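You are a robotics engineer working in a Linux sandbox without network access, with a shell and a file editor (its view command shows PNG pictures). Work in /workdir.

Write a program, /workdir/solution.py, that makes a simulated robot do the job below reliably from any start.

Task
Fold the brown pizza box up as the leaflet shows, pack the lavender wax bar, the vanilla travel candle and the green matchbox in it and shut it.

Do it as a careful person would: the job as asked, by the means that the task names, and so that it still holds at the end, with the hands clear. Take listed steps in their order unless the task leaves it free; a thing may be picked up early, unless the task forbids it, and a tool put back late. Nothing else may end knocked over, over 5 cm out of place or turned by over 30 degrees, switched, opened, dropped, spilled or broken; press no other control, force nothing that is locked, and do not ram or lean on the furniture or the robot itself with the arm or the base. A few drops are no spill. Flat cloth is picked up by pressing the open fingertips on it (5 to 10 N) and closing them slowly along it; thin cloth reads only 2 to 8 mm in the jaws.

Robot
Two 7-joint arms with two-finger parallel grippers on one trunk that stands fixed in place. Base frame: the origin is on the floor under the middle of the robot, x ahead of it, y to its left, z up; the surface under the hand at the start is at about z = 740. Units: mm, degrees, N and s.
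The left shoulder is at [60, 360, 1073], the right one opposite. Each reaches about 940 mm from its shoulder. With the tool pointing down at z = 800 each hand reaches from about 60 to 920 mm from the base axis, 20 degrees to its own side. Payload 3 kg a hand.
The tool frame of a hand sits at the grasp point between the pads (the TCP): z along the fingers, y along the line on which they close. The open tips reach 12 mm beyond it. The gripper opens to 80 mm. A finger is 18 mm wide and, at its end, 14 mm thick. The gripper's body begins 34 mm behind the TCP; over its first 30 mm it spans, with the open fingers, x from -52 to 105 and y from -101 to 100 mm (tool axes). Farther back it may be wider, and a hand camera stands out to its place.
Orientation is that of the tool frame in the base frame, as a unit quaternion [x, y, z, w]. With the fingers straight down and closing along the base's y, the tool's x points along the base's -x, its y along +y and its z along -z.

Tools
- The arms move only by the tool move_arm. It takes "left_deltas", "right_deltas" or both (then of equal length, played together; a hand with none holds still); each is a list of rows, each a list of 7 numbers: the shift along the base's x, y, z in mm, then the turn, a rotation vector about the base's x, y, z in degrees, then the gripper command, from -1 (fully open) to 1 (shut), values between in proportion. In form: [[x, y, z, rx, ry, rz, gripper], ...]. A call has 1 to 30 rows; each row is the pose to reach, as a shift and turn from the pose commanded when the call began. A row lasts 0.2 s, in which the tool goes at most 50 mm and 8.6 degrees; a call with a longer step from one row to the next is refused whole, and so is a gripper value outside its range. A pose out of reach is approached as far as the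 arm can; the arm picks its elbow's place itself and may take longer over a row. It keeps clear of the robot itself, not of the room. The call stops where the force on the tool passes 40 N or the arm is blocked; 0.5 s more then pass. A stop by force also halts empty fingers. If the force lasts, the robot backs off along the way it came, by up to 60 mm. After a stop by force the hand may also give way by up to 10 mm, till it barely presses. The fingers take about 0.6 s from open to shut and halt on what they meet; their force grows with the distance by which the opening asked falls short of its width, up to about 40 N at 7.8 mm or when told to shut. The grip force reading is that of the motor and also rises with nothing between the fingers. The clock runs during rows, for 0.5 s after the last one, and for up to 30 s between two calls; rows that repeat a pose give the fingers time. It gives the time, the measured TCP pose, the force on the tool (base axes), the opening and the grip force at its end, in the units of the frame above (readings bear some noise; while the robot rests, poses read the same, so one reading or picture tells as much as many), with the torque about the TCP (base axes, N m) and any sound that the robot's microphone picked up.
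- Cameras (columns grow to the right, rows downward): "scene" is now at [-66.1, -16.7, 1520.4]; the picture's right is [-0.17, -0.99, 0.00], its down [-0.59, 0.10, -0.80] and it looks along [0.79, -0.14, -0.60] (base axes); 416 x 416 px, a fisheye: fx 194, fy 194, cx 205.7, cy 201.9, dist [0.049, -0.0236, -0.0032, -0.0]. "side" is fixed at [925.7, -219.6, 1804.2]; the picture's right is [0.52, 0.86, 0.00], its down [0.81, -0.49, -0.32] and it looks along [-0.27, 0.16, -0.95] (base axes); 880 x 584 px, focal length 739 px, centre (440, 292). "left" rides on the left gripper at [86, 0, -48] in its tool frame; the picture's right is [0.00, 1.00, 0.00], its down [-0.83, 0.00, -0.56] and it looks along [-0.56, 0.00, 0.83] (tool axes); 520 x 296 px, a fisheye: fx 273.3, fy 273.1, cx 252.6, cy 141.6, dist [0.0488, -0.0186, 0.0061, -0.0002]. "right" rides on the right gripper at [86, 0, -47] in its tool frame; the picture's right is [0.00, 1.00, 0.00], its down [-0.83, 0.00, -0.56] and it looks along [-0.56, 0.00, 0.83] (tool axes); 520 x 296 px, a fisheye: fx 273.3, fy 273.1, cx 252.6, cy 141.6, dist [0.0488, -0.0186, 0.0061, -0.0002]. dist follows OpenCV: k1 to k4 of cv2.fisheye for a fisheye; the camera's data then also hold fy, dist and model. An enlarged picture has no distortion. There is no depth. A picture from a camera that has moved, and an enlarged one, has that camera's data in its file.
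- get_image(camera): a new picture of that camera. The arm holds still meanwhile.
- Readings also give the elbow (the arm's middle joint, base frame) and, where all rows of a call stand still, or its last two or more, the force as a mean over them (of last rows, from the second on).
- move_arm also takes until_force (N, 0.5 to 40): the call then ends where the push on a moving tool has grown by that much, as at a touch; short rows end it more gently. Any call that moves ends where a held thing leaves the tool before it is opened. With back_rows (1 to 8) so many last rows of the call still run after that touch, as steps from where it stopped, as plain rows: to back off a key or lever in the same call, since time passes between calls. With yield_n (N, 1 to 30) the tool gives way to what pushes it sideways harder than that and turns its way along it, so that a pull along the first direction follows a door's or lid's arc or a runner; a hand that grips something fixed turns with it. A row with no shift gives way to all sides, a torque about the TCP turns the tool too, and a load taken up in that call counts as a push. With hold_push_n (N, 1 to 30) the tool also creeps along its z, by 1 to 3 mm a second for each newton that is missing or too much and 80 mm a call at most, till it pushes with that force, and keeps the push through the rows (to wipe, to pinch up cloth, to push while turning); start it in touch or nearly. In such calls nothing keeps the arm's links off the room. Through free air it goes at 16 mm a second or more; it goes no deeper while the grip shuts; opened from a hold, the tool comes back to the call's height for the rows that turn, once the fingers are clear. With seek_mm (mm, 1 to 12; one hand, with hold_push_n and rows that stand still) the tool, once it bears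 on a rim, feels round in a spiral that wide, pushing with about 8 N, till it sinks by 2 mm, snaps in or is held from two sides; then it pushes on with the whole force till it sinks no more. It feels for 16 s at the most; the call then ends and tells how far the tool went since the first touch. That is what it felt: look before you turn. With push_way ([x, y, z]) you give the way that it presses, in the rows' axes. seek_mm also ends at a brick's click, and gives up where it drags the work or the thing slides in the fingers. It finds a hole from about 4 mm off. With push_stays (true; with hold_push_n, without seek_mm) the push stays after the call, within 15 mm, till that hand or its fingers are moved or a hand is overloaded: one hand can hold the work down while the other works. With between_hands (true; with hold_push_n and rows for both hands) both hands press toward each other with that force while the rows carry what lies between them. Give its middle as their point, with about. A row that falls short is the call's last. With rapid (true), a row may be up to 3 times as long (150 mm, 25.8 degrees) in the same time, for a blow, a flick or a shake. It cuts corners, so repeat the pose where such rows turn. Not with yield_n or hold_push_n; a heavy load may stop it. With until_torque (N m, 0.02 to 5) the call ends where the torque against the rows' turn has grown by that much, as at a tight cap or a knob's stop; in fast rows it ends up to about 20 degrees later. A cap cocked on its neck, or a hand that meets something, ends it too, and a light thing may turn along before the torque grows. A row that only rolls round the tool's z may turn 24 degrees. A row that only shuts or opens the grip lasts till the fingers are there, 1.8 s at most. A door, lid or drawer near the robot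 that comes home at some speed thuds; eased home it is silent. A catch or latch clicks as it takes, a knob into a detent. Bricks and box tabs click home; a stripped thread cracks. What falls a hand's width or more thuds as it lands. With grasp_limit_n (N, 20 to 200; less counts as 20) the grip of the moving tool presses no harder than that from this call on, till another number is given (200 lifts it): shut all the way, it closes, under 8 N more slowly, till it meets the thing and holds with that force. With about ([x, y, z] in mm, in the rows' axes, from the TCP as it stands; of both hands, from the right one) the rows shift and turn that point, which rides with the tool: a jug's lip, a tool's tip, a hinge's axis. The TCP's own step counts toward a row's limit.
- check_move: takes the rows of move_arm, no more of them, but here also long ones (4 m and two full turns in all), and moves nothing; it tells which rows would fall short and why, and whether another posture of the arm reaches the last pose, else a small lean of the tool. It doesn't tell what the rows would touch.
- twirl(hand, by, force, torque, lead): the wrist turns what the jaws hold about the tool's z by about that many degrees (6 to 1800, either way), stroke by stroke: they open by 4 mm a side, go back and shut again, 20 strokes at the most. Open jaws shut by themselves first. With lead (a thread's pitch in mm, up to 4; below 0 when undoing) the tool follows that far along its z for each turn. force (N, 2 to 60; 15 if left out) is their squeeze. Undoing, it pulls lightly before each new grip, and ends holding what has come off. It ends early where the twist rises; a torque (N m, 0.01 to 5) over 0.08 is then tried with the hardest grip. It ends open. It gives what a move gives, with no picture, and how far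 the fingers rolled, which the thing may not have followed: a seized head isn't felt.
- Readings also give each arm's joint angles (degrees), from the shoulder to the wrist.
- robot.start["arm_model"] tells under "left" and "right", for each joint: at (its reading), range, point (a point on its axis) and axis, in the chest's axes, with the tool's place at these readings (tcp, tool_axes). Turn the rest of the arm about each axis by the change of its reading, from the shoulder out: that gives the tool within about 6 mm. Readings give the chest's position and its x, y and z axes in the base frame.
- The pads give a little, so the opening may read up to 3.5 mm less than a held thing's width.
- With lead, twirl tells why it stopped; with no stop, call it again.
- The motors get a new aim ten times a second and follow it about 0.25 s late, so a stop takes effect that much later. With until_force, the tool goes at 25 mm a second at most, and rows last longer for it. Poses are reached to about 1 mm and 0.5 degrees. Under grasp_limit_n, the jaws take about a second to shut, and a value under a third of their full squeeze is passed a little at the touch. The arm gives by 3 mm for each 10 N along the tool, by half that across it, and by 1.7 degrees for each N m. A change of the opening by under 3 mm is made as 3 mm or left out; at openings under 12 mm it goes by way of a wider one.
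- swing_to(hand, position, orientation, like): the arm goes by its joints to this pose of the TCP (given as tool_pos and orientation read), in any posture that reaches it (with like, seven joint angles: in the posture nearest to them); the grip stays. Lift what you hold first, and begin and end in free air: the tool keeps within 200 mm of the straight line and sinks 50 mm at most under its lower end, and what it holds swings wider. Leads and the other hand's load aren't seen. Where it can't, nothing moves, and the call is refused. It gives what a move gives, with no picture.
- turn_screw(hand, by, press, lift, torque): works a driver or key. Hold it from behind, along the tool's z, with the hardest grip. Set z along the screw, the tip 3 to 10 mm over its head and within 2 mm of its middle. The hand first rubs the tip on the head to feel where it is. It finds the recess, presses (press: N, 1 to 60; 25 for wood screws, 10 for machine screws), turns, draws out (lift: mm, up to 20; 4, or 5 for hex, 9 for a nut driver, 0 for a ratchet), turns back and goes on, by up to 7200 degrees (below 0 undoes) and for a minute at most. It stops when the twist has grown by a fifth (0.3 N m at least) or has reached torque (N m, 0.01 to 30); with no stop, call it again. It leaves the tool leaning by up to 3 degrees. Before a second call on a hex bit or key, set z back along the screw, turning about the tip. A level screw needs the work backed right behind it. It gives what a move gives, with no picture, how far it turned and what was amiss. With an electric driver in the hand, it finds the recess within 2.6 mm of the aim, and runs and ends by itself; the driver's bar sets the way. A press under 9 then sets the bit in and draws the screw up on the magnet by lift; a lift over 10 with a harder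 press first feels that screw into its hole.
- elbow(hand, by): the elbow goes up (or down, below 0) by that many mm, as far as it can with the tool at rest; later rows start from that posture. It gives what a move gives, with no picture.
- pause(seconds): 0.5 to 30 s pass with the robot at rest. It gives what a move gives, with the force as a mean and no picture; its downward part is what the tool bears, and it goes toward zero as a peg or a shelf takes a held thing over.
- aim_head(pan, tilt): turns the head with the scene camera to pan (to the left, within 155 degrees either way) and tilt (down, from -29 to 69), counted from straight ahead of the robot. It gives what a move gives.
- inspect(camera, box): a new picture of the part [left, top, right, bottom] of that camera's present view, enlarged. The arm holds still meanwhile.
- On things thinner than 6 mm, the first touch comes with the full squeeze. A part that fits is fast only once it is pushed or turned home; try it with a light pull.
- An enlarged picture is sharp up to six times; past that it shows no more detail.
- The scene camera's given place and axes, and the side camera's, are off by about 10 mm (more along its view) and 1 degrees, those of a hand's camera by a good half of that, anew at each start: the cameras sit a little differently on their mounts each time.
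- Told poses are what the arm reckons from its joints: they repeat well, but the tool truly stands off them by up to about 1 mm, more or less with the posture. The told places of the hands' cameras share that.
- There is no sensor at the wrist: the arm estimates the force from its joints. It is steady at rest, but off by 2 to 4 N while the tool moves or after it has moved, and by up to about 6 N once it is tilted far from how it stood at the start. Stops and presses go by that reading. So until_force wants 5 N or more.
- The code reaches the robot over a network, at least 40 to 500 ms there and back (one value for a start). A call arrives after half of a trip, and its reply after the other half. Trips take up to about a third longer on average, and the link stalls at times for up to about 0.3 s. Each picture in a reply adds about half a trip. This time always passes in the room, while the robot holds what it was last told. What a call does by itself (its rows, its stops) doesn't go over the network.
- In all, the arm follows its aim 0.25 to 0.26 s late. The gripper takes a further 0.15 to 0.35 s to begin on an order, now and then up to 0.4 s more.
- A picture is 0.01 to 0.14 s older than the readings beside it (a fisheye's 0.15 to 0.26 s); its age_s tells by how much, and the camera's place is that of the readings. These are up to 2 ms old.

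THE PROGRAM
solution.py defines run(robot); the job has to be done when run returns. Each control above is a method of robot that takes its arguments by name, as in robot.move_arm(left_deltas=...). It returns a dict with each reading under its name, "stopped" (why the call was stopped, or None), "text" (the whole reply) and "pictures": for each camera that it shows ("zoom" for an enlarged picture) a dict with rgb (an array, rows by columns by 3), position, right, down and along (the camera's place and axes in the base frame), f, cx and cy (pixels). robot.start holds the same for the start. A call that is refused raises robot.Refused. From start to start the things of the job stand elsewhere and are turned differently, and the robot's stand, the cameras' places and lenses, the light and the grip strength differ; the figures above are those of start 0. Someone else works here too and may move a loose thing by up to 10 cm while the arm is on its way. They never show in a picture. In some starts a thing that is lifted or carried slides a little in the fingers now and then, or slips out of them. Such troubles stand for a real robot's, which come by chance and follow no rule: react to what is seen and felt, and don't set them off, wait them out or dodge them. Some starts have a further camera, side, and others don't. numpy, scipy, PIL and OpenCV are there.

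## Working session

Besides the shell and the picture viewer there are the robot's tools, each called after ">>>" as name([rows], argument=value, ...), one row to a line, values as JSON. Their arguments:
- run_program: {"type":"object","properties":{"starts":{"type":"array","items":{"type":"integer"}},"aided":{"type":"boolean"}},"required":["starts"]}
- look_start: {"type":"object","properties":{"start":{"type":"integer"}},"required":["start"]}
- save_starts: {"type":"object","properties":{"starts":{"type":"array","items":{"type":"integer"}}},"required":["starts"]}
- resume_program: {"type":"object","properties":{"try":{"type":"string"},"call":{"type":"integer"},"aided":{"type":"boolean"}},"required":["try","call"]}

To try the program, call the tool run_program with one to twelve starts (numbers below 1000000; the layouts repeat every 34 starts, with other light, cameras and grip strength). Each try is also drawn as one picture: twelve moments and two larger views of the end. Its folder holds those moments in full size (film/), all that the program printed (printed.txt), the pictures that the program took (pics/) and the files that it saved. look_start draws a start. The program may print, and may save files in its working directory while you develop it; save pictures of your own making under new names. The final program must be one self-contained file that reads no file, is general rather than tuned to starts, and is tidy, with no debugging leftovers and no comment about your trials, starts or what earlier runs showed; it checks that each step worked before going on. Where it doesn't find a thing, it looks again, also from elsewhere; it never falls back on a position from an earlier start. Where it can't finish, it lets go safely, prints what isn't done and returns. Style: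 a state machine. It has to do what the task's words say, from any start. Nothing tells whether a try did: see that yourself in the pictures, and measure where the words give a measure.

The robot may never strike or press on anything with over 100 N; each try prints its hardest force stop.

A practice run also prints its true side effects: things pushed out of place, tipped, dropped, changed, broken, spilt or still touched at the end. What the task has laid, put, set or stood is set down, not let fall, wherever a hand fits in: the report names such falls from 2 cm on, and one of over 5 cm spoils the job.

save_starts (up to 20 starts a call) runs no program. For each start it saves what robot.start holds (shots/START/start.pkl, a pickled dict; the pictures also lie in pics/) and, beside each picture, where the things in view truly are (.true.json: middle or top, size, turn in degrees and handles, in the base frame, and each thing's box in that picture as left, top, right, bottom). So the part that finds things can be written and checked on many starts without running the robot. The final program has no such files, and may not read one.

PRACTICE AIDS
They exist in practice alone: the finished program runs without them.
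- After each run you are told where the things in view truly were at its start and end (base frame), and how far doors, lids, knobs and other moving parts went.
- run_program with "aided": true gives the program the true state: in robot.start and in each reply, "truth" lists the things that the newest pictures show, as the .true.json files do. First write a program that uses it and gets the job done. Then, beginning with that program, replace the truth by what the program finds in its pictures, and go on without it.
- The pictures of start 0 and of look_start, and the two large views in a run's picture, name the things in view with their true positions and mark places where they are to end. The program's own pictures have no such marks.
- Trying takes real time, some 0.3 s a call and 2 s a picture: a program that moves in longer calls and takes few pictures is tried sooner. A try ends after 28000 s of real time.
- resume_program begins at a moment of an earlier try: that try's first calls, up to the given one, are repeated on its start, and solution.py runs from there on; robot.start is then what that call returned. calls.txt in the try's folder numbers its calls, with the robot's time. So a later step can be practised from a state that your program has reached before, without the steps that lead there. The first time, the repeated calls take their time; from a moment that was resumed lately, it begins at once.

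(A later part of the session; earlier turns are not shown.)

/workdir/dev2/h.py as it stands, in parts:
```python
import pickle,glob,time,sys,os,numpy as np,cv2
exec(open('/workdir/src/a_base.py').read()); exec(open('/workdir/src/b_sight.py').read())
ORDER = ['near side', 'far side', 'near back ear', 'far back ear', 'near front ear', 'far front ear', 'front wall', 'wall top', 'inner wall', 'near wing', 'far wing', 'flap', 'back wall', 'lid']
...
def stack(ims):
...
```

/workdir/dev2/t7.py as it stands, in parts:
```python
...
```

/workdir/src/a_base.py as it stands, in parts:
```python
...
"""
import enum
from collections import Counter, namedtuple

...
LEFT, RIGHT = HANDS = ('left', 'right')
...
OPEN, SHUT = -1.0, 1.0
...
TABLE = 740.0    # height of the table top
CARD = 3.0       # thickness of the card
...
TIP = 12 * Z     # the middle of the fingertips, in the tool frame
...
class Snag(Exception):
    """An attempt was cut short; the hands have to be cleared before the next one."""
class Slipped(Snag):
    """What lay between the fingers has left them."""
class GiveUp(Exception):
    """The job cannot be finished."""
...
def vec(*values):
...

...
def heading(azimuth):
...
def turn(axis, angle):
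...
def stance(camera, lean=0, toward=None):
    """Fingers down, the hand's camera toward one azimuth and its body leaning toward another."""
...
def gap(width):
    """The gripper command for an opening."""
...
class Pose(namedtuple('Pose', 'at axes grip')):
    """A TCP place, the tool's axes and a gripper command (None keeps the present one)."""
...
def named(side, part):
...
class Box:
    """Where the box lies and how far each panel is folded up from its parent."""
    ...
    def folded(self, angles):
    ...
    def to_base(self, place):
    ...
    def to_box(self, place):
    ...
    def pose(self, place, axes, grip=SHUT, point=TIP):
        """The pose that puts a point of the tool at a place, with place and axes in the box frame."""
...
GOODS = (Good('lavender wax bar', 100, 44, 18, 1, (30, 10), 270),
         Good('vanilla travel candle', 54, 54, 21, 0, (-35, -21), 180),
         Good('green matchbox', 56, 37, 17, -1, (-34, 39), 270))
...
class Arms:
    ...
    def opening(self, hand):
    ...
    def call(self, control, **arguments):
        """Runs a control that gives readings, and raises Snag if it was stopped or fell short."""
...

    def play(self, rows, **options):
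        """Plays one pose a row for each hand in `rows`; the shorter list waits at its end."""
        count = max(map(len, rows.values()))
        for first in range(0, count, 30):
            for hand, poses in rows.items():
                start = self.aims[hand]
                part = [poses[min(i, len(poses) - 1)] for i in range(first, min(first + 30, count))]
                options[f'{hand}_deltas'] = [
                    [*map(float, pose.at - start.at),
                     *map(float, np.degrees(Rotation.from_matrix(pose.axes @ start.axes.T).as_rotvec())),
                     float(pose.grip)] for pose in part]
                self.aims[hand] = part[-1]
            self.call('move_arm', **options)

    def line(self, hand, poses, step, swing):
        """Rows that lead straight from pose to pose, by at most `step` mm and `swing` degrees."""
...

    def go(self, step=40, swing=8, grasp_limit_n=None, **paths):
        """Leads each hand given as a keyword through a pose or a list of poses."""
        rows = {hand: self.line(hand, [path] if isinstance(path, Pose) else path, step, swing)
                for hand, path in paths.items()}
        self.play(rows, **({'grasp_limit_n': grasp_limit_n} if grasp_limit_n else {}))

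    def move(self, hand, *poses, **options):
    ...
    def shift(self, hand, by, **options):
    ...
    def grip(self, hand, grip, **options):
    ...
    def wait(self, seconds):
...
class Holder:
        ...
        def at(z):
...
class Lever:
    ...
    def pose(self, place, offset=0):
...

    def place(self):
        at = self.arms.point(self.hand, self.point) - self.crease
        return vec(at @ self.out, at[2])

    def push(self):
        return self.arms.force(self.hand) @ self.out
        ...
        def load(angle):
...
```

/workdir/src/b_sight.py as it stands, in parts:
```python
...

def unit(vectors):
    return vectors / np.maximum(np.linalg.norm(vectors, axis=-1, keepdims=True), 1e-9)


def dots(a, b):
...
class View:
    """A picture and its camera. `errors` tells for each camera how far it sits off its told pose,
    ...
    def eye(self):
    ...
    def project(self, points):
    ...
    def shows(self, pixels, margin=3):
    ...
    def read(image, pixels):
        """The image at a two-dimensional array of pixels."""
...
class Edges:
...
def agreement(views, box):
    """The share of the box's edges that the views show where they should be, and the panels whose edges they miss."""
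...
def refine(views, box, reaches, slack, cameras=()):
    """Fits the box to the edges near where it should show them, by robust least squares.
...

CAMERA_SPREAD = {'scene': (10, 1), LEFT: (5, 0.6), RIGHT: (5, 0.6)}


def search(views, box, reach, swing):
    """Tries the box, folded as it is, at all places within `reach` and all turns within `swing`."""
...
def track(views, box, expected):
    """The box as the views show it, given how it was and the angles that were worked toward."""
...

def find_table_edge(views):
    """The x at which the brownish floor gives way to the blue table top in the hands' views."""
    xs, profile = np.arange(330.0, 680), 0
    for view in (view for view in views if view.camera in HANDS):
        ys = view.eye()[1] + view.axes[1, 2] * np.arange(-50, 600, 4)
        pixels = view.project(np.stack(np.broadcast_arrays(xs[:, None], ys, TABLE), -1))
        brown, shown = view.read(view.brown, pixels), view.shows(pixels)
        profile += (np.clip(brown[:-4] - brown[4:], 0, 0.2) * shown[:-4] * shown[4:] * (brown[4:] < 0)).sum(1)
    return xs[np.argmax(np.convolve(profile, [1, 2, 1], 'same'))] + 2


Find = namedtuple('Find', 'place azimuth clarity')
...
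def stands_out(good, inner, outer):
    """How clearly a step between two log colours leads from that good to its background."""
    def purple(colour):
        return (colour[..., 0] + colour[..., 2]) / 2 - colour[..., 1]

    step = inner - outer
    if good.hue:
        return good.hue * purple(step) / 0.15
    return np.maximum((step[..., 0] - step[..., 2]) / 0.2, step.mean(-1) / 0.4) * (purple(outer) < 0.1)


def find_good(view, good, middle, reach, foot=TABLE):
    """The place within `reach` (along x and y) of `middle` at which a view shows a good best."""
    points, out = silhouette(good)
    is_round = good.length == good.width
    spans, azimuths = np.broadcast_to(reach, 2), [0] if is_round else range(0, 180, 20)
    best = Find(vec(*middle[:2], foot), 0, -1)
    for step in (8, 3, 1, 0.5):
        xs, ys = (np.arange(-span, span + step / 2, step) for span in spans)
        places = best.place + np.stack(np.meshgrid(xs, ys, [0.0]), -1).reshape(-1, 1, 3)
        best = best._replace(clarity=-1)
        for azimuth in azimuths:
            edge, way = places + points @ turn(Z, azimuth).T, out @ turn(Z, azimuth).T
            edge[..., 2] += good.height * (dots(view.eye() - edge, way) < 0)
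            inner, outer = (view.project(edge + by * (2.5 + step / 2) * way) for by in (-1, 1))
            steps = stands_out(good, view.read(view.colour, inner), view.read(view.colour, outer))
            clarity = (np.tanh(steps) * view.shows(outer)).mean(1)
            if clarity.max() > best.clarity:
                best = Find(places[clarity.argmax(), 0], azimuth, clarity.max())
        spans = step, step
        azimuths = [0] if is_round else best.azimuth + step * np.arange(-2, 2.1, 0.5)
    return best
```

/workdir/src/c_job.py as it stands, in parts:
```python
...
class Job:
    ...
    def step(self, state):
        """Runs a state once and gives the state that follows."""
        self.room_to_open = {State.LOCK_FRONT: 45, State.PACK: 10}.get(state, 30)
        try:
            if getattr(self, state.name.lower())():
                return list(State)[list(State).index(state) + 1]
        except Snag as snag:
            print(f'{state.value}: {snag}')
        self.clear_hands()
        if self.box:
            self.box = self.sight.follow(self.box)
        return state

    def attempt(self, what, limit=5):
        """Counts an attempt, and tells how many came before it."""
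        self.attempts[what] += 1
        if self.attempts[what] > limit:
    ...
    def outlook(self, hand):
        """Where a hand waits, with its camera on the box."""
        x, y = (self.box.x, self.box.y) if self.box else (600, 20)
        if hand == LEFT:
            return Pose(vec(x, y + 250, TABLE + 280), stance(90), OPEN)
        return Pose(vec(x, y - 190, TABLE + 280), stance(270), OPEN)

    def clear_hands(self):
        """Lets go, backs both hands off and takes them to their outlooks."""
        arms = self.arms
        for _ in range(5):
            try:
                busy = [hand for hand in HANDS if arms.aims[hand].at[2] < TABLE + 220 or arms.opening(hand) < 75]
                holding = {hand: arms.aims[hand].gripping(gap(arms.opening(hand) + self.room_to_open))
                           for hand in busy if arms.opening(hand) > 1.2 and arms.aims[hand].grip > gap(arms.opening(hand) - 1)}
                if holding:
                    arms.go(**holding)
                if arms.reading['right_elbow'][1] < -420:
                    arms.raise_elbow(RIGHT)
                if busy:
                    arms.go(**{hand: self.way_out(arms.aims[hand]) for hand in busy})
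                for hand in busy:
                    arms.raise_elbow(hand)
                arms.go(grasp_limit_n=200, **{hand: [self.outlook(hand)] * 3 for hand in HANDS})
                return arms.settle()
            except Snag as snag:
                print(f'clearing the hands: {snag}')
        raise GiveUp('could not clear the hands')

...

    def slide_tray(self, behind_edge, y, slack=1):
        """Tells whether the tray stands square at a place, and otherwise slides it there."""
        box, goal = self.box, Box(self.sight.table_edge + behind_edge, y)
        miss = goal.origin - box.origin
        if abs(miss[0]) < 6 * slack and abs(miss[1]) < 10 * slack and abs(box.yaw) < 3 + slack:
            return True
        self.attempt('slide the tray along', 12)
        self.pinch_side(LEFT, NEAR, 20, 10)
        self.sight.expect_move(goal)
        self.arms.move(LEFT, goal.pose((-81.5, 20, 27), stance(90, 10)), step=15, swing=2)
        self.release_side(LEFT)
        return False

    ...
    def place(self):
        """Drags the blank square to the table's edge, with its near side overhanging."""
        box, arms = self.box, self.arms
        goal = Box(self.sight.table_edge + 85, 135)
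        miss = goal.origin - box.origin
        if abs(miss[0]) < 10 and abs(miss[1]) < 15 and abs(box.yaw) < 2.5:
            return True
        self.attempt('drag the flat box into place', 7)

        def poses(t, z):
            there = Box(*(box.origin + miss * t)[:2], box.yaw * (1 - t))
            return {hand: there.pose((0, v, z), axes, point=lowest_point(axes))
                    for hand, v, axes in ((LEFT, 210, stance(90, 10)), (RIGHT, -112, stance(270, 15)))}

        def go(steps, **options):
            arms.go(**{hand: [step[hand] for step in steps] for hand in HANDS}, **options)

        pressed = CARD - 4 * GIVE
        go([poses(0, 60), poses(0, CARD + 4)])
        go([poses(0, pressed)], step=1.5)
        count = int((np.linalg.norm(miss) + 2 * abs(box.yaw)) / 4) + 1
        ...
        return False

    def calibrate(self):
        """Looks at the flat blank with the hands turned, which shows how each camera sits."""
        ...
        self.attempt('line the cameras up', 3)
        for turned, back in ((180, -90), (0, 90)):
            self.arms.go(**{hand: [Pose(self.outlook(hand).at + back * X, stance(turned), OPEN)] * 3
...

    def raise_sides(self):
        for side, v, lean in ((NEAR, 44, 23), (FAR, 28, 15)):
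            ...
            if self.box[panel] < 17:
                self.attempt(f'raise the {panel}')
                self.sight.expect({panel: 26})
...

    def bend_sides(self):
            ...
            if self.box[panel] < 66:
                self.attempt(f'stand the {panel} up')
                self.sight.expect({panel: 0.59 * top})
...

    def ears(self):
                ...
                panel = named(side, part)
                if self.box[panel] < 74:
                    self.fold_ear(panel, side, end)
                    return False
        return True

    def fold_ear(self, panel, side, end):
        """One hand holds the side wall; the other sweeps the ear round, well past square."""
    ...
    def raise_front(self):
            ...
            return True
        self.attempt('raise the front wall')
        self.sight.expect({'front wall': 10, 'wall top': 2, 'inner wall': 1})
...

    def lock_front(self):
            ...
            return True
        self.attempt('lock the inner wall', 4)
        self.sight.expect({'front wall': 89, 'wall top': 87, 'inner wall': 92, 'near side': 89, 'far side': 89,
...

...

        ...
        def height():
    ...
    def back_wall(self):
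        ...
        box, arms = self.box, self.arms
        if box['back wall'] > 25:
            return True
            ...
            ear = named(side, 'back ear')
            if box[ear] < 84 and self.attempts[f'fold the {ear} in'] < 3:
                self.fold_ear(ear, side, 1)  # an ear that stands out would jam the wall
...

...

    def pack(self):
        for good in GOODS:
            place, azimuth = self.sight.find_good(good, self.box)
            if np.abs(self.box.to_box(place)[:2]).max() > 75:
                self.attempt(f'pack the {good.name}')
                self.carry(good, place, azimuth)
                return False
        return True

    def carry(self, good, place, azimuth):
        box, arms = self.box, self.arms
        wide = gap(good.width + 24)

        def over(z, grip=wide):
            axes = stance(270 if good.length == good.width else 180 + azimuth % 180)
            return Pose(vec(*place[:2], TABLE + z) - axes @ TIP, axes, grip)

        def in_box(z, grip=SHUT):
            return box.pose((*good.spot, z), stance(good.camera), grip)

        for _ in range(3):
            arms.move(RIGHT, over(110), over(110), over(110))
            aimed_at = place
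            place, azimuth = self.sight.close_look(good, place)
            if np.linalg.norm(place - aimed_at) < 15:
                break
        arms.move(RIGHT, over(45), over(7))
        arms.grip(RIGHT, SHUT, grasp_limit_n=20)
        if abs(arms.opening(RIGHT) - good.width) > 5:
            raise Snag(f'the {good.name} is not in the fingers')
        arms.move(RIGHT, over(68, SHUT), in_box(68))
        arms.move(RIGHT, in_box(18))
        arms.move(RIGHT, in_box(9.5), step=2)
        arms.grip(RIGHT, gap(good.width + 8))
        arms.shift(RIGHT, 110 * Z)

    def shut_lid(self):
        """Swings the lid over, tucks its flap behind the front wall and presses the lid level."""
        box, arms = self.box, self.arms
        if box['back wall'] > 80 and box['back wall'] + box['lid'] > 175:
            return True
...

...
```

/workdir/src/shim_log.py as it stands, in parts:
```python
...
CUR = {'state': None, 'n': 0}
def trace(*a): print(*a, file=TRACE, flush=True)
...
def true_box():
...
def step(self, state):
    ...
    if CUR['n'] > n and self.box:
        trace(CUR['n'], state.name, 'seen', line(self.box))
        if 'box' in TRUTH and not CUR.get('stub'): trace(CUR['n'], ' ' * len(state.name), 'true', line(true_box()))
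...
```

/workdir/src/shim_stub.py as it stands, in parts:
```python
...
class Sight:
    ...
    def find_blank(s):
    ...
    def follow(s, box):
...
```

```bash
cd /workdir && python3 - <<'E'
s=open('/workdir/src/b_sight.py').read()
s=s.replace("return good.hue * purple(step) / 0.15","return np.minimum(good.hue * purple(step), good.hue * purple(inner)) / 0.12")
a=s.index("    best = Find(vec(*middle[:2], foot), 0, -1)")
s=s[:a]+'''    place = vec(*middle[:2], foot)
    for step in (8, 3, 1, 0.5):
        xs, ys = (np.arange(-span, span + step / 2, step) for span in spans)
        places = place + np.stack(np.meshgrid(xs, ys, [0.0]), -1).reshape(-1, 1, 3)
        marks = []
        for azimuth in azimuths:
            way = out @ turn(Z, azimuth).T
            inner, outer = (places + points @ turn(Z, azimuth).T + by * (2.5 + step / 2) * way for by in (-1, 1))
            outer[..., 2] += good.height * (dots(view.eye() - outer, way) < 0)
            inner, outer = view.project(inner + good.height * Z), view.project(outer)
            steps = stands_out(good, view.read(view.colour, inner), view.read(view.colour, outer))
            marks.append(np.tanh(np.maximum(steps, 0)) * view.shows(outer))
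        turned, shifted = np.unravel_index(np.mean(marks, 2).argmax(), (len(azimuths), len(places)))
        place, azimuth = places[shifted, 0], azimuths[turned]
        spans, azimuths = (step, step), [0] if is_round else azimuth + step * np.arange(-2, 2.1, 0.5)
    return Find(place, azimuth, np.sort(marks[turned][shifted])[:len(points) // 2].mean())
'''
s=s.replace('''def find_table_edge(views):''','''def find_table_edge(views, box):''').replace("np.arange(330.0, 680), 0","np.arange(box.x - 350, box.x - 60), 0")
open('/workdir/src/b_sight.py','w').write(s)
E
python3 dev2/t7.py
```

```text
065_start2
   goods 0.4 0.84(-6.0,3.0,-0) 0.69(-6.5,4.5,0) 0.72(-5.0,3.5,-2)
   close lav 0.0 0.98(1.0,-1.0,-0)
   follow 0.2 0.90(-4.4,1.9,-1) 0.79(-1.4,1.4,0) 0.95(-1.4,-3.1,-0) | [0.20] [0.02] [0.30] | [0.17] [0.06] [0.05] |
   goods 0.3 [0.00] 0.67(-7.0,5.0,0) 0.72(-5.0,3.5,-1)
   close van 0.0 1.00(-1.0,0.0,0)
   follow 0.2 0.90(-4.9,1.9,-1) 0.81(-1.4,1.9,-0) 0.96(-1.4,-2.1,-0) | [0.21] 0.90(-0.9,-0.6,0) [0.36] | [0.25] [0.08] [0.21] |
   goods 0.3 [0.00] [0.40] 0.71(-5.5,3.5,-2)
   close gre 0.0 0.96(0.0,1.0,-0)
   follow 0.2 0.91(-4.4,1.9,-1) 0.79(-0.4,1.4,0) 0.96(-0.9,-2.6,0) | [0.25] 0.89(-1.4,-0.6,0) 0.71(0.1,-5.1,0) | 0.81(0.1,1.9,0) 0.63(-0.4,-6.1,-4) 0.88(0.1,-0.1,0) |
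   goods 0.3 [0.00] [0.38] [0.12]
065_start5
   goods 0.3 0.79(-5.0,5.0,0) 0.67(-5.0,4.5,0) 0.75(0.5,2.0,-0)
   close lav 0.1 0.98(-1.5,0.0,0)
   follow 0.2 0.91(-2.7,1.5,0) 0.82(-0.7,-1.5,1) 0.96(-1.7,-2.5,1) | [0.26] [0.31] [0.34] | [0.15] [0.04] [0.06] |
   goods 0.3 [0.00] 0.68(-5.0,4.5,0) 0.75(0.5,2.0,0)
   close van 0.0 1.00(-1.5,1.0,0)
   follow 0.2 0.91(-3.2,1.1,0) 0.83(-0.2,-1.4,1) 0.96(-1.7,-1.9,0) | [0.33] 0.93(-1.2,-2.9,0) 0.47(0.8,-9.4,0) | [0.39] [0.09] [0.29] |
   goods 0.4 [0.00] [0.31] 0.74(0.5,2.0,0)
   close gre 0.0 0.96(-0.5,1.5,-1)
   follow 0.2 0.91(-2.6,2.0,-0) 0.81(-0.1,-0.5,0) 0.96(-1.6,-1.5,-0) | 0.58(-0.6,2.0,0) 0.90(-1.6,-2.5,0) 0.66(-0.1,-5.0,0) | 0.81(1.4,2.0,0) 0.62(-0.1,-7.0,0) 0.90(-1.1,-0.0,1) |
   goods 0.4 [0.00] [0.33] [0.19]
065_start29
   goods 0.4 0.80(-8.0,2.5,-2) 0.73(-7.0,4.0,0) 0.77(-4.5,1.0,0)
   close lav 0.0 0.98(-0.5,-0.5,-0)
   follow 0.2 0.91(-4.0,2.3,-0) 0.85(-0.5,-0.2,0) 0.96(-1.0,-2.2,0) | [0.20] [0.19] [0.26] | [0.20] [0.09] [0.02] |
   goods 0.3 [0.00] 0.72(-7.0,4.0,0) 0.76(-3.5,1.0,-0)
   close van 0.0 1.00(-1.5,1.5,0)
   follow 0.2 0.91(-3.5,2.3,-1) 0.84(-0.5,-0.2,0) 0.96(-1.0,-2.2,0) | 0.59(0.5,2.8,0) 0.92(-0.5,-0.7,0) [0.44] | [0.30] [0.14] [0.30] |
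   goods 0.3 [0.00] [0.40] 0.77(-3.5,1.0,-0)
   close gre 0.0 0.97(-1.0,2.0,0)
   follow 0.2 0.90(-3.9,2.1,-1) 0.85(-0.9,0.1,0) 0.96(-1.4,-1.9,0) | 0.64(-2.4,2.1,0) 0.93(0.1,1.1,0) 0.72(-0.9,-2.9,0) | 0.82(-0.4,2.6,1) 0.64(-1.4,-9.4,-2) 0.88(-0.9,0.6,-2) |
   goods 0.3 [0.00] [0.38] [0.10]
067_start16
   goods 0.4 0.81(-3.5,7.0,0) 0.87(-2.0,4.0,0) 0.76(-2.0,4.5,0)
   close lav 0.0 0.98(-1.5,-0.5,0)
   follow 0.1 0.93(-3.4,0.1,0) 0.83(0.1,0.6,0) 0.96(-0.4,-2.9,-0) | [0.28] [0.31] [0.32] | [0.13] [0.07] [0.06] |
   goods 0.3 [0.00] 0.88(-1.5,4.0,0) 0.76(-2.5,5.0,0)
   close van 0.0 1.00(-0.5,0.0,0)
   follow 0.1 0.92(-3.4,-0.4,0) 0.83(0.1,0.6,0) 0.97(-0.4,-2.4,-0) | [0.40] 0.96(-0.4,-1.9,0) 0.50(0.1,-9.4,0) | [0.34] [0.10] [0.24] |
   goods 0.4 [0.00] [0.23] 0.77(-2.0,4.5,0)
   close gre 0.0 0.97(0.0,0.0,0)
   follow 0.2 0.93(-3.2,0.7,0) 0.83(-0.2,1.2,-0) 0.96(-0.7,-1.8,0) | [0.40] 0.92(-1.2,-1.8,0) 0.77(0.3,-4.3,0) | 0.77(-0.7,0.7,2) 0.63(-1.2,-8.3,0) 0.89(-0.7,-0.8,0) |
   goods 0.3 [0.00] [0.12] [0.01]
067_start19
   goods 0.4 0.85(-3.0,6.0,0) 0.88(-1.5,4.5,0) 0.84(0.0,1.5,0)
   close lav 0.0 0.97(-0.5,2.0,0)
   follow 0.1 0.94(-2.9,0.1,-0) 0.87(0.6,-1.4,0) 0.95(-0.4,-1.9,-0) | [0.32] [0.26] [0.29] | [0.15] [0.02] [0.10] |
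   goods 0.3 [0.00] 0.88(-1.5,4.5,0) 0.84(0.0,2.0,-1)
   close van 0.0 1.00(0.0,1.0,0)
   follow 0.1 0.93(-2.5,0.4,0) 0.86(1.0,-1.1,-0) 0.95(-0.5,-1.6,-0) | [0.41] 0.95(0.5,-2.1,0) 0.52(1.0,-9.1,0) | [0.35] [0.12] [0.29] |
   goods 0.3 [0.00] [0.21] 0.83(0.0,1.5,0)
   close gre 0.0 0.96(0.5,0.5,-0)
   follow 0.2 0.93(-3.9,0.7,0) 0.86(0.6,-0.8,0) 0.95(-0.9,-1.8,0) | 0.73(-1.9,1.2,0) 0.89(1.6,-2.8,0) 0.61(1.6,-5.3,0) | 0.87(0.1,1.2,1) 0.62(0.1,-8.3,2) 0.88(0.1,0.2,0) |
   goods 0.3 [0.00] [0.21] [0.06]
069_start23
   goods 0.3 0.83(-2.5,2.5,0) 0.67(-6.0,2.5,0) 0.75(-2.0,0.5,-1)
   close lav 0.0 0.98(-1.5,0.0,0)
   follow 0.2 0.92(-3.9,-1.0,-0) 0.80(-0.4,-2.0,0) 0.95(-0.9,-4.0,0) | [0.29] [0.31] [0.21] | [0.16] [0.04] [0.10] |
   goods 0.3 [0.00] 0.67(-6.0,2.5,0) 0.76(-2.0,0.5,-2)
   close van 0.0 1.00(-1.0,-2.0,0)
   follow 0.2 0.93(-3.9,-1.0,-0) 0.80(-0.4,-1.5,0) 0.95(-0.4,-4.0,0) | [0.38] 0.93(-0.4,-3.0,0) 0.53(-0.4,-10.5,0) | [0.36] [0.09] [0.17] |
   goods 0.3 [0.00] [0.26] 0.74(-2.0,0.5,-1)
   close gre 0.0 0.98(-0.5,-0.5,0)
   follow 0.1 0.92(-3.7,-0.5,0) 0.76(-0.2,-0.5,0) 0.95(-0.7,-3.5,0) | [0.35] 0.78(-0.2,1.0,0) 0.67(-0.2,-6.5,0) | 0.84(0.8,0.0,0) 0.36(1.3,-9.5,-2) 0.88(-0.2,-2.5,0) |
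   goods 0.3 [0.00] [0.15] [0.08]
```

```bash
cd /workdir && cat >> src/b_sight.py <<'E'


class Sight:
    """Takes the pictures, and keeps what is known about the cameras and the table."""

    def __init__(self, robot, arms):
        self.robot = robot
        self.errors = {camera: np.zeros(6) for camera in CAMERA_SPREAD}
        self.calibrated = False
        self.table_edge = None
        self.expected, self.goal = {}, None
        self.views, self.first_sighting = [], None
        arms.call('aim_head', pan=8, tilt=48)
        arms.wait(0.5)
        self.overview = self.take('scene')

    def take(self, camera):
        return View(camera, self.robot.get_image(camera=camera)['pictures'][camera], self.errors)

    def zoom(self, points):
        """An enlarged view from the head that takes in these points."""
        pixels = self.overview.project(np.array(points, float))
        middle, half = (pixels.min(0) + pixels.max(0)) / 2, np.ptp(pixels, axis=0).max() / 2
        frame = np.clip([middle - half, middle + half], 0, self.overview.brown.shape[::-1]).astype(int)
        return View('scene', self.robot.inspect(camera='scene', box=frame.ravel().tolist())['pictures']['zoom'], self.errors)

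    def zoom_on(self, box):
        return self.zoom(box.to_base([(u, v, z) for u in (-150, 150) for v in (-210, 360) for z in (0, 60)]))

    def hand_views(self):
        return [self.take(hand) for hand in HANDS]

    def expect(self, angles):
        """Notes the angles that the next attempt works toward."""
        self.expected.update(angles)

    def expect_move(self, goal):
        self.goal = goal

    def find_box(self, box):
        """The box as it is now, given how it was; None if it isn't seen."""
        if self.calibrated:
            guess = (self.goal or box).folded(box.angles)
            self.views = [self.zoom_on(guess), *self.hand_views()]
            found = track(self.views, guess, self.expected)
        else:
            self.views = [self.zoom([(x, y, TABLE) for x in (400, 900) for y in (-400, 520)]), *self.hand_views()]
            self.errors.update({camera: np.zeros(6) for camera in self.errors})
            found = search(self.views, Box(*MIDDLE), 264, 50)
            found = refine(self.views, found, (24, 16, 10, 6, 4, 3), {}, list(self.errors))
        if agreement(self.views, found)[0] < 0.72:
            return None
        self.expected, self.goal = {}, None
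        if not self.first_sighting:
            self.first_sighting = self.views, found
            self.table_edge = find_table_edge(*self.first_sighting)
        return found

    def calibrate(self, views, box):
        """Fits the cameras' errors to views of the flat blank from many sides."""
        views = [self.zoom_on(box), *views]
        found = refine(views, box, (16, 10, 6, 4, 3, 3), {}, list(self.errors))
        if agreement(views, found)[0] < 0.85:
            raise Snag('the views of the flat box do not agree')
        self.calibrated = True
        self.table_edge = find_table_edge(*self.first_sighting)
        return found

    @staticmethod
    def clearest(finds):
        best = max(finds, key=lambda find: find.clarity)
        return best if best.clarity > 0.52 else None

    def find_packed(self, good, box):
        """Where the newest views show a good lying in the box, if they do."""
        return self.clearest(find_good(view, good, box.origin, 60, TABLE + CARD) for view in self.views)

    def find_on_table(self, good, box):
        middle, reach = vec(self.table_edge + 200, box.y - 290), vec(200, 400)
        corners = [(*middle + reach * (x, y), TABLE) for x in (-1, 1) for y in (-1, 1)]
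        return self.clearest(find_good(view, good, middle, reach) for view in (self.zoom(corners), self.take(RIGHT)))

    def find_below(self, good, place):
        """Where the right hand's camera shows a good that should lie at about this place."""
        return self.clearest([find_good(self.take(RIGHT), good, place, 110, place[2])])
E
python3 - <<'E'
s=open('/workdir/src/b_sight.py').read()
s=s.replace('''CAMERA_SPREAD = {'scene': (10, 1), LEFT: (5, 0.6), RIGHT: (5, 0.6)}


''','')
s=s.replace('''def unit(vectors):''','''CAMERA_SPREAD = {'scene': (10, 1), LEFT: (5, 0.6), RIGHT: (5, 0.6)}  # how far each may be off, in place and turn
MIDDLE = (620, 20)  # of the stretch of table that both hands reach


def unit(vectors):''',1)
open('/workdir/src/b_sight.py','w').write(s)

s=open('/workdir/src/c_job.py').read()
def rep(a,b,n=1):
    global s
    assert s.count(a)>=1,a
    s=s.replace(a,b,n)
rep('''        self.clear_hands()
        if self.box:
            self.box = self.sight.follow(self.box)
        return state
''','''        self.look()
        return state

    def look(self):
        """Clears the hands and finds the box anew, from other places if need be."""
        for aside in (vec(0, 0, 0), vec(-60, 110, 30), vec(-60, -110, 30)):
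            self.clear_hands(aside)
            found = self.sight.find_box(self.box)
            if found:
                self.box = found
                return
        raise GiveUp('could not find the box')
''')
rep("if self.box else (600, 20)","if self.box else MIDDLE")
rep("def clear_hands(self):","def clear_hands(self, aside=0):")
rep("**{hand: [self.outlook(hand)] * 3 for hand in HANDS})\n                return","**{hand: [self.outlook(hand).shifted(aside)] * 3 for hand in HANDS})\n                return")
rep('''        if self.box:
            return True
        self.attempt('find the flat box', 3)
        self.clear_hands()
        self.box = self.sight.find_blank()
        return False
''','''        return self.box is not None
''')
a=s.index('    def place(self):'); b=s.index('    def calibrate(self):')
drag=s[a:b]
s=s[:a]+'''    def place(self):
        """Drags the blank square to the table's edge, with its near side overhanging."""
        return self.drag_blank()

'''+s[b:]
drag=drag.replace('''    def place(self):
        """Drags the blank square to the table's edge, with its near side overhanging."""
''','''    def drag_blank(self, slack=1):
        """Tells whether the blank lies square at the table's edge, and otherwise drags it there."""
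''').replace("abs(miss[0]) < 10 and abs(miss[1]) < 15 and abs(box.yaw) < 2.5","abs(miss[0]) < 10 * slack and abs(miss[1]) < 15 * slack and abs(box.yaw) < 2.5 * slack").replace("into place', 7)","into place', 9)")
rep("    def slide_tray(",drag+"    def slide_tray(")
a=s.index("        for turned, back in ((180"); b=s.index('    def raise_sides(self):')
s=s[:a]+'''        views = self.sight.hand_views()
        for turned, back in ((180, -90), (0, 90)):
            self.arms.go(**{hand: [Pose(self.outlook(hand).at + back * X, stance(turned), OPEN)] * 3
                            for hand in HANDS})
            views += self.sight.hand_views()
            self.arms.go(**{hand: [self.outlook(hand)] * 3 for hand in HANDS})
        self.box = self.sight.calibrate(views, self.box)
        return True

'''+s[b:]
rep('''                self.attempt(f'raise the {panel}')''','''                if not self.drag_blank(2.5):
                    return False
                self.attempt(f'raise the {panel}')''')
rep('''                self.attempt(f'stand the {panel} up')''','''                if not self.drag_blank(3.5):
                    return False
                self.attempt(f'stand the {panel} up')''')
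rep('''                if self.box[panel] < 74:
                    self.fold_ear(panel, side, end)''','''                if self.box[panel] < 74:
                    if self.slide_tray(85, 135, 7):
                        self.fold_ear(panel, side, end)''')
rep('''        self.attempt('raise the front wall')''','''        if not self.slide_tray(85, 135, 7):
            return False
        self.attempt('raise the front wall')''')
rep('''        self.attempt('lock the inner wall', 4)''','''        if not self.slide_tray(85, 135, 7):
            return False
        self.attempt('lock the inner wall', 4)''')
rep("if box['back wall'] > 25:","if box['back wall'] > 17 and box['back wall'] + box['lid'] > 20:")
rep("if box[ear] < 84 and","if box[ear] < 81.5 and")
a=s.index("    def pack(self):"); b=s.index('    def shut_lid(self):')
s=s[:a]+'''    def pack(self):
        for good in GOODS:
            found = self.sight.find_packed(good, self.box)
            if not found or self.is_in_the_way(good, found):
                self.attempt(f'pack the {good.name}', 6)
                self.carry(good, found or self.seek(good))
                return False
        return True

    def is_in_the_way(self, good, found):
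        """Whether a good in the box lies off its place, and where the fingers can take it again."""
        place = self.box.to_box(found.place)[:2]
        skew = 0 if good.length == good.width else (found.azimuth - self.box.yaw - good.camera + 90) % 180 - 90
        astray = np.abs(place - good.spot).max() > 13 or abs(skew) > 15
        room = 78 - np.abs(place) - np.abs(heading(found.azimuth - self.box.yaw + 90)[:2]) * (good.width / 2 + 21)
        return astray and room.min() > 0 and self.attempts[f'pack the {good.name}'] < 4

    def seek(self, good):
        """Looks for a good on the table, and again with the right hand elsewhere."""
        found = self.sight.find_on_table(good, self.box)
        for y in (-330, -120):
            if not found:
                self.arms.move(RIGHT, *[Pose(vec(self.sight.table_edge + 90, y, TABLE + 260), stance(180), OPEN)] * 3)
                found = self.sight.find_on_table(good, self.box)
        if not found:
            raise Snag(f'the {good.name} is nowhere to be seen')
        return found

    def carry(self, good, found):
        box, arms = self.box, self.arms
        wide = gap(good.width + (24 if found.place[2] == TABLE else 12))

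        def over(z, grip=wide):
            axes = stance(270 if good.length == good.width else 180 + found.azimuth % 180)
            return Pose(found.place + z * Z - axes @ TIP, axes, grip)

        def in_box(z):
            return box.pose((*good.spot, CARD + z), stance(good.camera))

        def check_grip():
            if abs(arms.opening(RIGHT) - good.width) > 5:
                raise Slipped(f'the {good.name} is not in the fingers')

        for _ in range(3):
            arms.move(RIGHT, *[over(110)] * 3)
            aimed_at, found = found.place, self.sight.find_below(good, found.place)
            if not found:
                raise Snag(f'the {good.name} is not under the hand')
            if np.linalg.norm(found.place - aimed_at) < 15:
                break
        arms.move(RIGHT, over(45), over(7))
        arms.grip(RIGHT, SHUT, grasp_limit_n=20)
        check_grip()
        try:
            arms.move(RIGHT, over(68, SHUT), in_box(65))
            check_grip()
            arms.move(RIGHT, in_box(20))
        finally:
            self.set_down(in_box(6.5).at[2])
        arms.grip(RIGHT, gap(good.width + 8))
        arms.shift(RIGHT, 110 * Z)

    def set_down(self, height):
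        """Lowers what the right hand holds until it rests, at the latest with the TCP at this height."""
        aim = self.arms.aims[RIGHT]
        if self.arms.opening(RIGHT) > 20:
            with contextlib.suppress(Snag):
                self.arms.move(RIGHT, aim.shifted((height - aim.at[2]) * Z), step=2.5, until_force=10)

'''+s[b:]
open('/workdir/src/c_job.py','w').write(s)

s=open('/workdir/src/a_base.py').read()
rep("import enum\n","import contextlib\nimport enum\n")
rep("def go(self, step=40, swing=8, grasp_limit_n=None, **paths):","def go(self, step=40, swing=8, **named):")
rep('''        """Leads each hand given as a keyword through a pose or a list of poses."""
        rows = {hand: self.line(hand, [path] if isinstance(path, Pose) else path, step, swing)
                for hand, path in paths.items()}
        self.play(rows, **({'grasp_limit_n': grasp_limit_n} if grasp_limit_n else {}))''','''        """Leads each hand given as a keyword through a pose or a list of poses; other keywords go to move_arm."""
        paths = {hand: named.pop(hand) for hand in HANDS if hand in named}
        self.play({hand: self.line(hand, [path] if isinstance(path, Pose) else path, step, swing)
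                   for hand, path in paths.items()}, **named)''')
s=s.replace("**named):","**options):").replace("named.pop(hand) for hand in HANDS if hand in named","options.pop(hand) for hand in HANDS if hand in options").replace("paths.items()}, **named)","paths.items()}, **options)")
open('/workdir/src/a_base.py','w').write(s)
E
cat > src/shim_real.py <<'E'

LOOKS = [0]
def keep(kind, views, sight):
    LOOKS[0] += 1
    pickle.dump(dict(kind=kind, n=CUR['n'], state=CUR['state'], views={('zoom' if v.camera == 'scene' else v.camera): v.picture for v in views},
                     T={k: dict(v) for k, v in TRUTH.items()}, expected=dict(CUR.get('expected', {})), errors={k: np.array(v) for k, v in sight.errors.items()}), open(f'look{LOOKS[0]:02d}.pkl', 'wb'))
def wrap(cls, name):
    def deco(g):
        f = getattr(cls, name); setattr(cls, name, lambda s, *a, **k: g(s, f, *a, **k))
    return deco
@wrap(Sight, 'take')
def _(s, f, camera): v = f(s, camera); CUR.setdefault('taken', []).append(v); return v
@wrap(Sight, 'zoom')
def _(s, f, p): v = f(s, p); CUR.setdefault('taken', []).append(v); return v
@wrap(Sight, 'find_box')
def _(s, f, box):
    CUR['expected'] = dict(s.expected); t = time.process_time(); b = f(s, box); keep('follow' if box else 'survey', s.views, s)
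    CUR['note'] = f'{time.process_time() - t:.1f}s ' + (f'{agreement(s.views, b)}' if b else 'NOT FOUND')
    if not b: trace('  not found')
    return b
@wrap(Sight, 'calibrate')
def _(s, f, views, box):
    keep('calib', views[2:4], s); keep('calib', views[4:6], s); b = f(s, views, box)
    trace('  edge', round(s.table_edge, 1), {k: np.round(v, 1).tolist() for k, v in s.errors.items()}); return b
def goods_note(kind):
    def g(s, f, good, *a):
        CUR['taken'] = []; r = f(s, good, *a); t = TRUTH.get(good.name)
        if CUR['taken']: keep(kind + ' ' + good.name, CUR['taken'], s)
        if r or kind != 'packed': trace('  ', kind, good.name[:8], r and (np.round(r.place[:2], 1).tolist(), round(float(r.azimuth), 1), round(float(r.clarity), 2)), t and (t['centre'], t['yaw'], t['tilt']))
        return r
    return g
wrap(Sight, 'find_packed')(goods_note('packed')); wrap(Sight, 'find_on_table')(goods_note('goods')); wrap(Sight, 'find_below')(goods_note('close'))
@wrap(Job, 'set_down')
def _(s, f, h): keep('held', [s.sight.take(RIGHT)], s.sight); return f(s, h)
def resume(job):
    """RESUME: look (a saved look's path holding camera errors), edge, clicks"""
    s = job.sight; s.errors.update(pickle.load(open(RESUME['look'], 'rb'))['errors']); s.calibrated = True
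    s.table_edge = RESUME['edge']; s.first_sighting = True; job.arms.clicks = RESUME.get('clicks', 0)
    s.hand_views(); job.box = true_box(); job.box = s.find_box(job.box)
E
python3 - <<'E'
s=open('/workdir/src/shim_log.py').read()
s=s.replace("trace(CUR['n'], state.name, 'seen', line(self.box))","trace(CUR['n'], state.name, 'seen', line(self.box), CUR.get('note', ''))")
open('/workdir/src/shim_log.py','w').write(s)
E
./build.sh log && cat tools_lay.py | head -40; python3 -c "
import json;print(json.load(open('/workdir/shots/0/pics/000_scene.true.json')))" | cut -c1-1500
```

```text
import json,glob,numpy as np,cv2
from tools_cam import *
def truth(s):
    T={}
    for f in glob.glob(f'shots/{s}/pics/*.true.json'):
        j=json.load(open(f))
        for t in (j['things'] if isinstance(j,dict) else j): T[t['name']]=t
    return T
if __name__=='__main__':
  tiles=[]
  for s in range(34):
    T=truth(s); b=T['brown pizza box']
    g=[T.get(n) for n in ('lavender wax bar','vanilla travel candle','green matchbox')]
    p=load(glob.glob(f'shots/{s}/pics/*scene.png')[0])
    o=ortho(p,(0,0),0,740,(330,1050),(-760,660),4)
    print(s,'box',b['centre'][:2],b['yaw'],' '.join(f"({t['centre'][0]:.0f},{t['centre'][1]:.0f},{t['yaw']:.0f})" if t else '?' for t in g))
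    cv2.putText(o,str(s),(2,14),0,0.5,(255,255,0),1); tiles.append(o)
  tiles+= [tiles[0]*0]*2
  m=np.vstack([np.hstack(tiles[i:i+4]) for i in range(0,36,4)])
  cv2.imwrite('v/lay.png',m[:,:,::-1])
{'time_s': 0.0, 'things': [{'name': 'brown pizza box', 'centre': [660.0, -54.0, 741.0], 'size': [163.0, 173.0, 3.0], 'yaw': -6.0, 'tilt': 0, 'foot_top_z': [740.0, 743.0], 'box': [173, 231, 207, 254]}, {'name': 'lavender wax bar', 'centre': [627.0, -466.0, 749.0], 'size': [100.0, 44.0, 18.0], 'yaw': -159.0, 'tilt': 0, 'foot_top_z': [740.0, 758.0], 'box': [254, 230, 272, 245]}, {'name': 'brown pizza box inside', 'top': [661.0, -52.0, 743.0], 'size': [136.0, 136.0], 'yaw': -6.0}, {'name': 'vanilla travel candle', 'centre': [590.0, -317.0, 751.0], 'size': [54.0, 54.0, 21.0], 'yaw': -169.0, 'tilt': 0, 'foot_top_z': [740.0, 761.0], 'box': [234, 240, 245, 250]}, {'name': 'green matchbox', 'centre': [759.0, -338.0, 748.0], 'size': [56.0, 37.0, 17.0], 'yaw': -51.0, 'tilt': 0, 'foot_top_z': [740.0, 757.0], 'box': [230, 219, 241, 228]}, {'name': 'brown pizza box left back ear', 'centre': [566.0, 66.0, 741.0], 'handles': [[578.0, 86.0, 741.0]], 'moves': 'turns', 'axis': [1.0, -0.1, 0.0], 'pivot': [563.0, 40.0, 741.0], 'now': 0.0, 'shut_open': [90.0, 0.0], 'box': [163, 255, 174, 262]}, {'name': 'brown pizza box left lid wing', 'centre': [587.0, 174.0, 741.0], 'handles': [[575.0, 186.0, 741.0]], 'moves': 'turns', 'axis': [0.1, 1.0, 0.0], 'pivot': [605.0, 169.0, 741.0], 'now': 0.0, 'shut_open': [90.0, 0.0], 'box': [136, 252, 163, 260]}, {'name': 'brown pizza box back wall', 'centre': [671.0, 57.0, 741.0], 'moves': 'turns', 'axis': [1.0, -0.1, 0.0], 'pivot': [669.0, 32.0, 741.0], 'now': -0.0
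```

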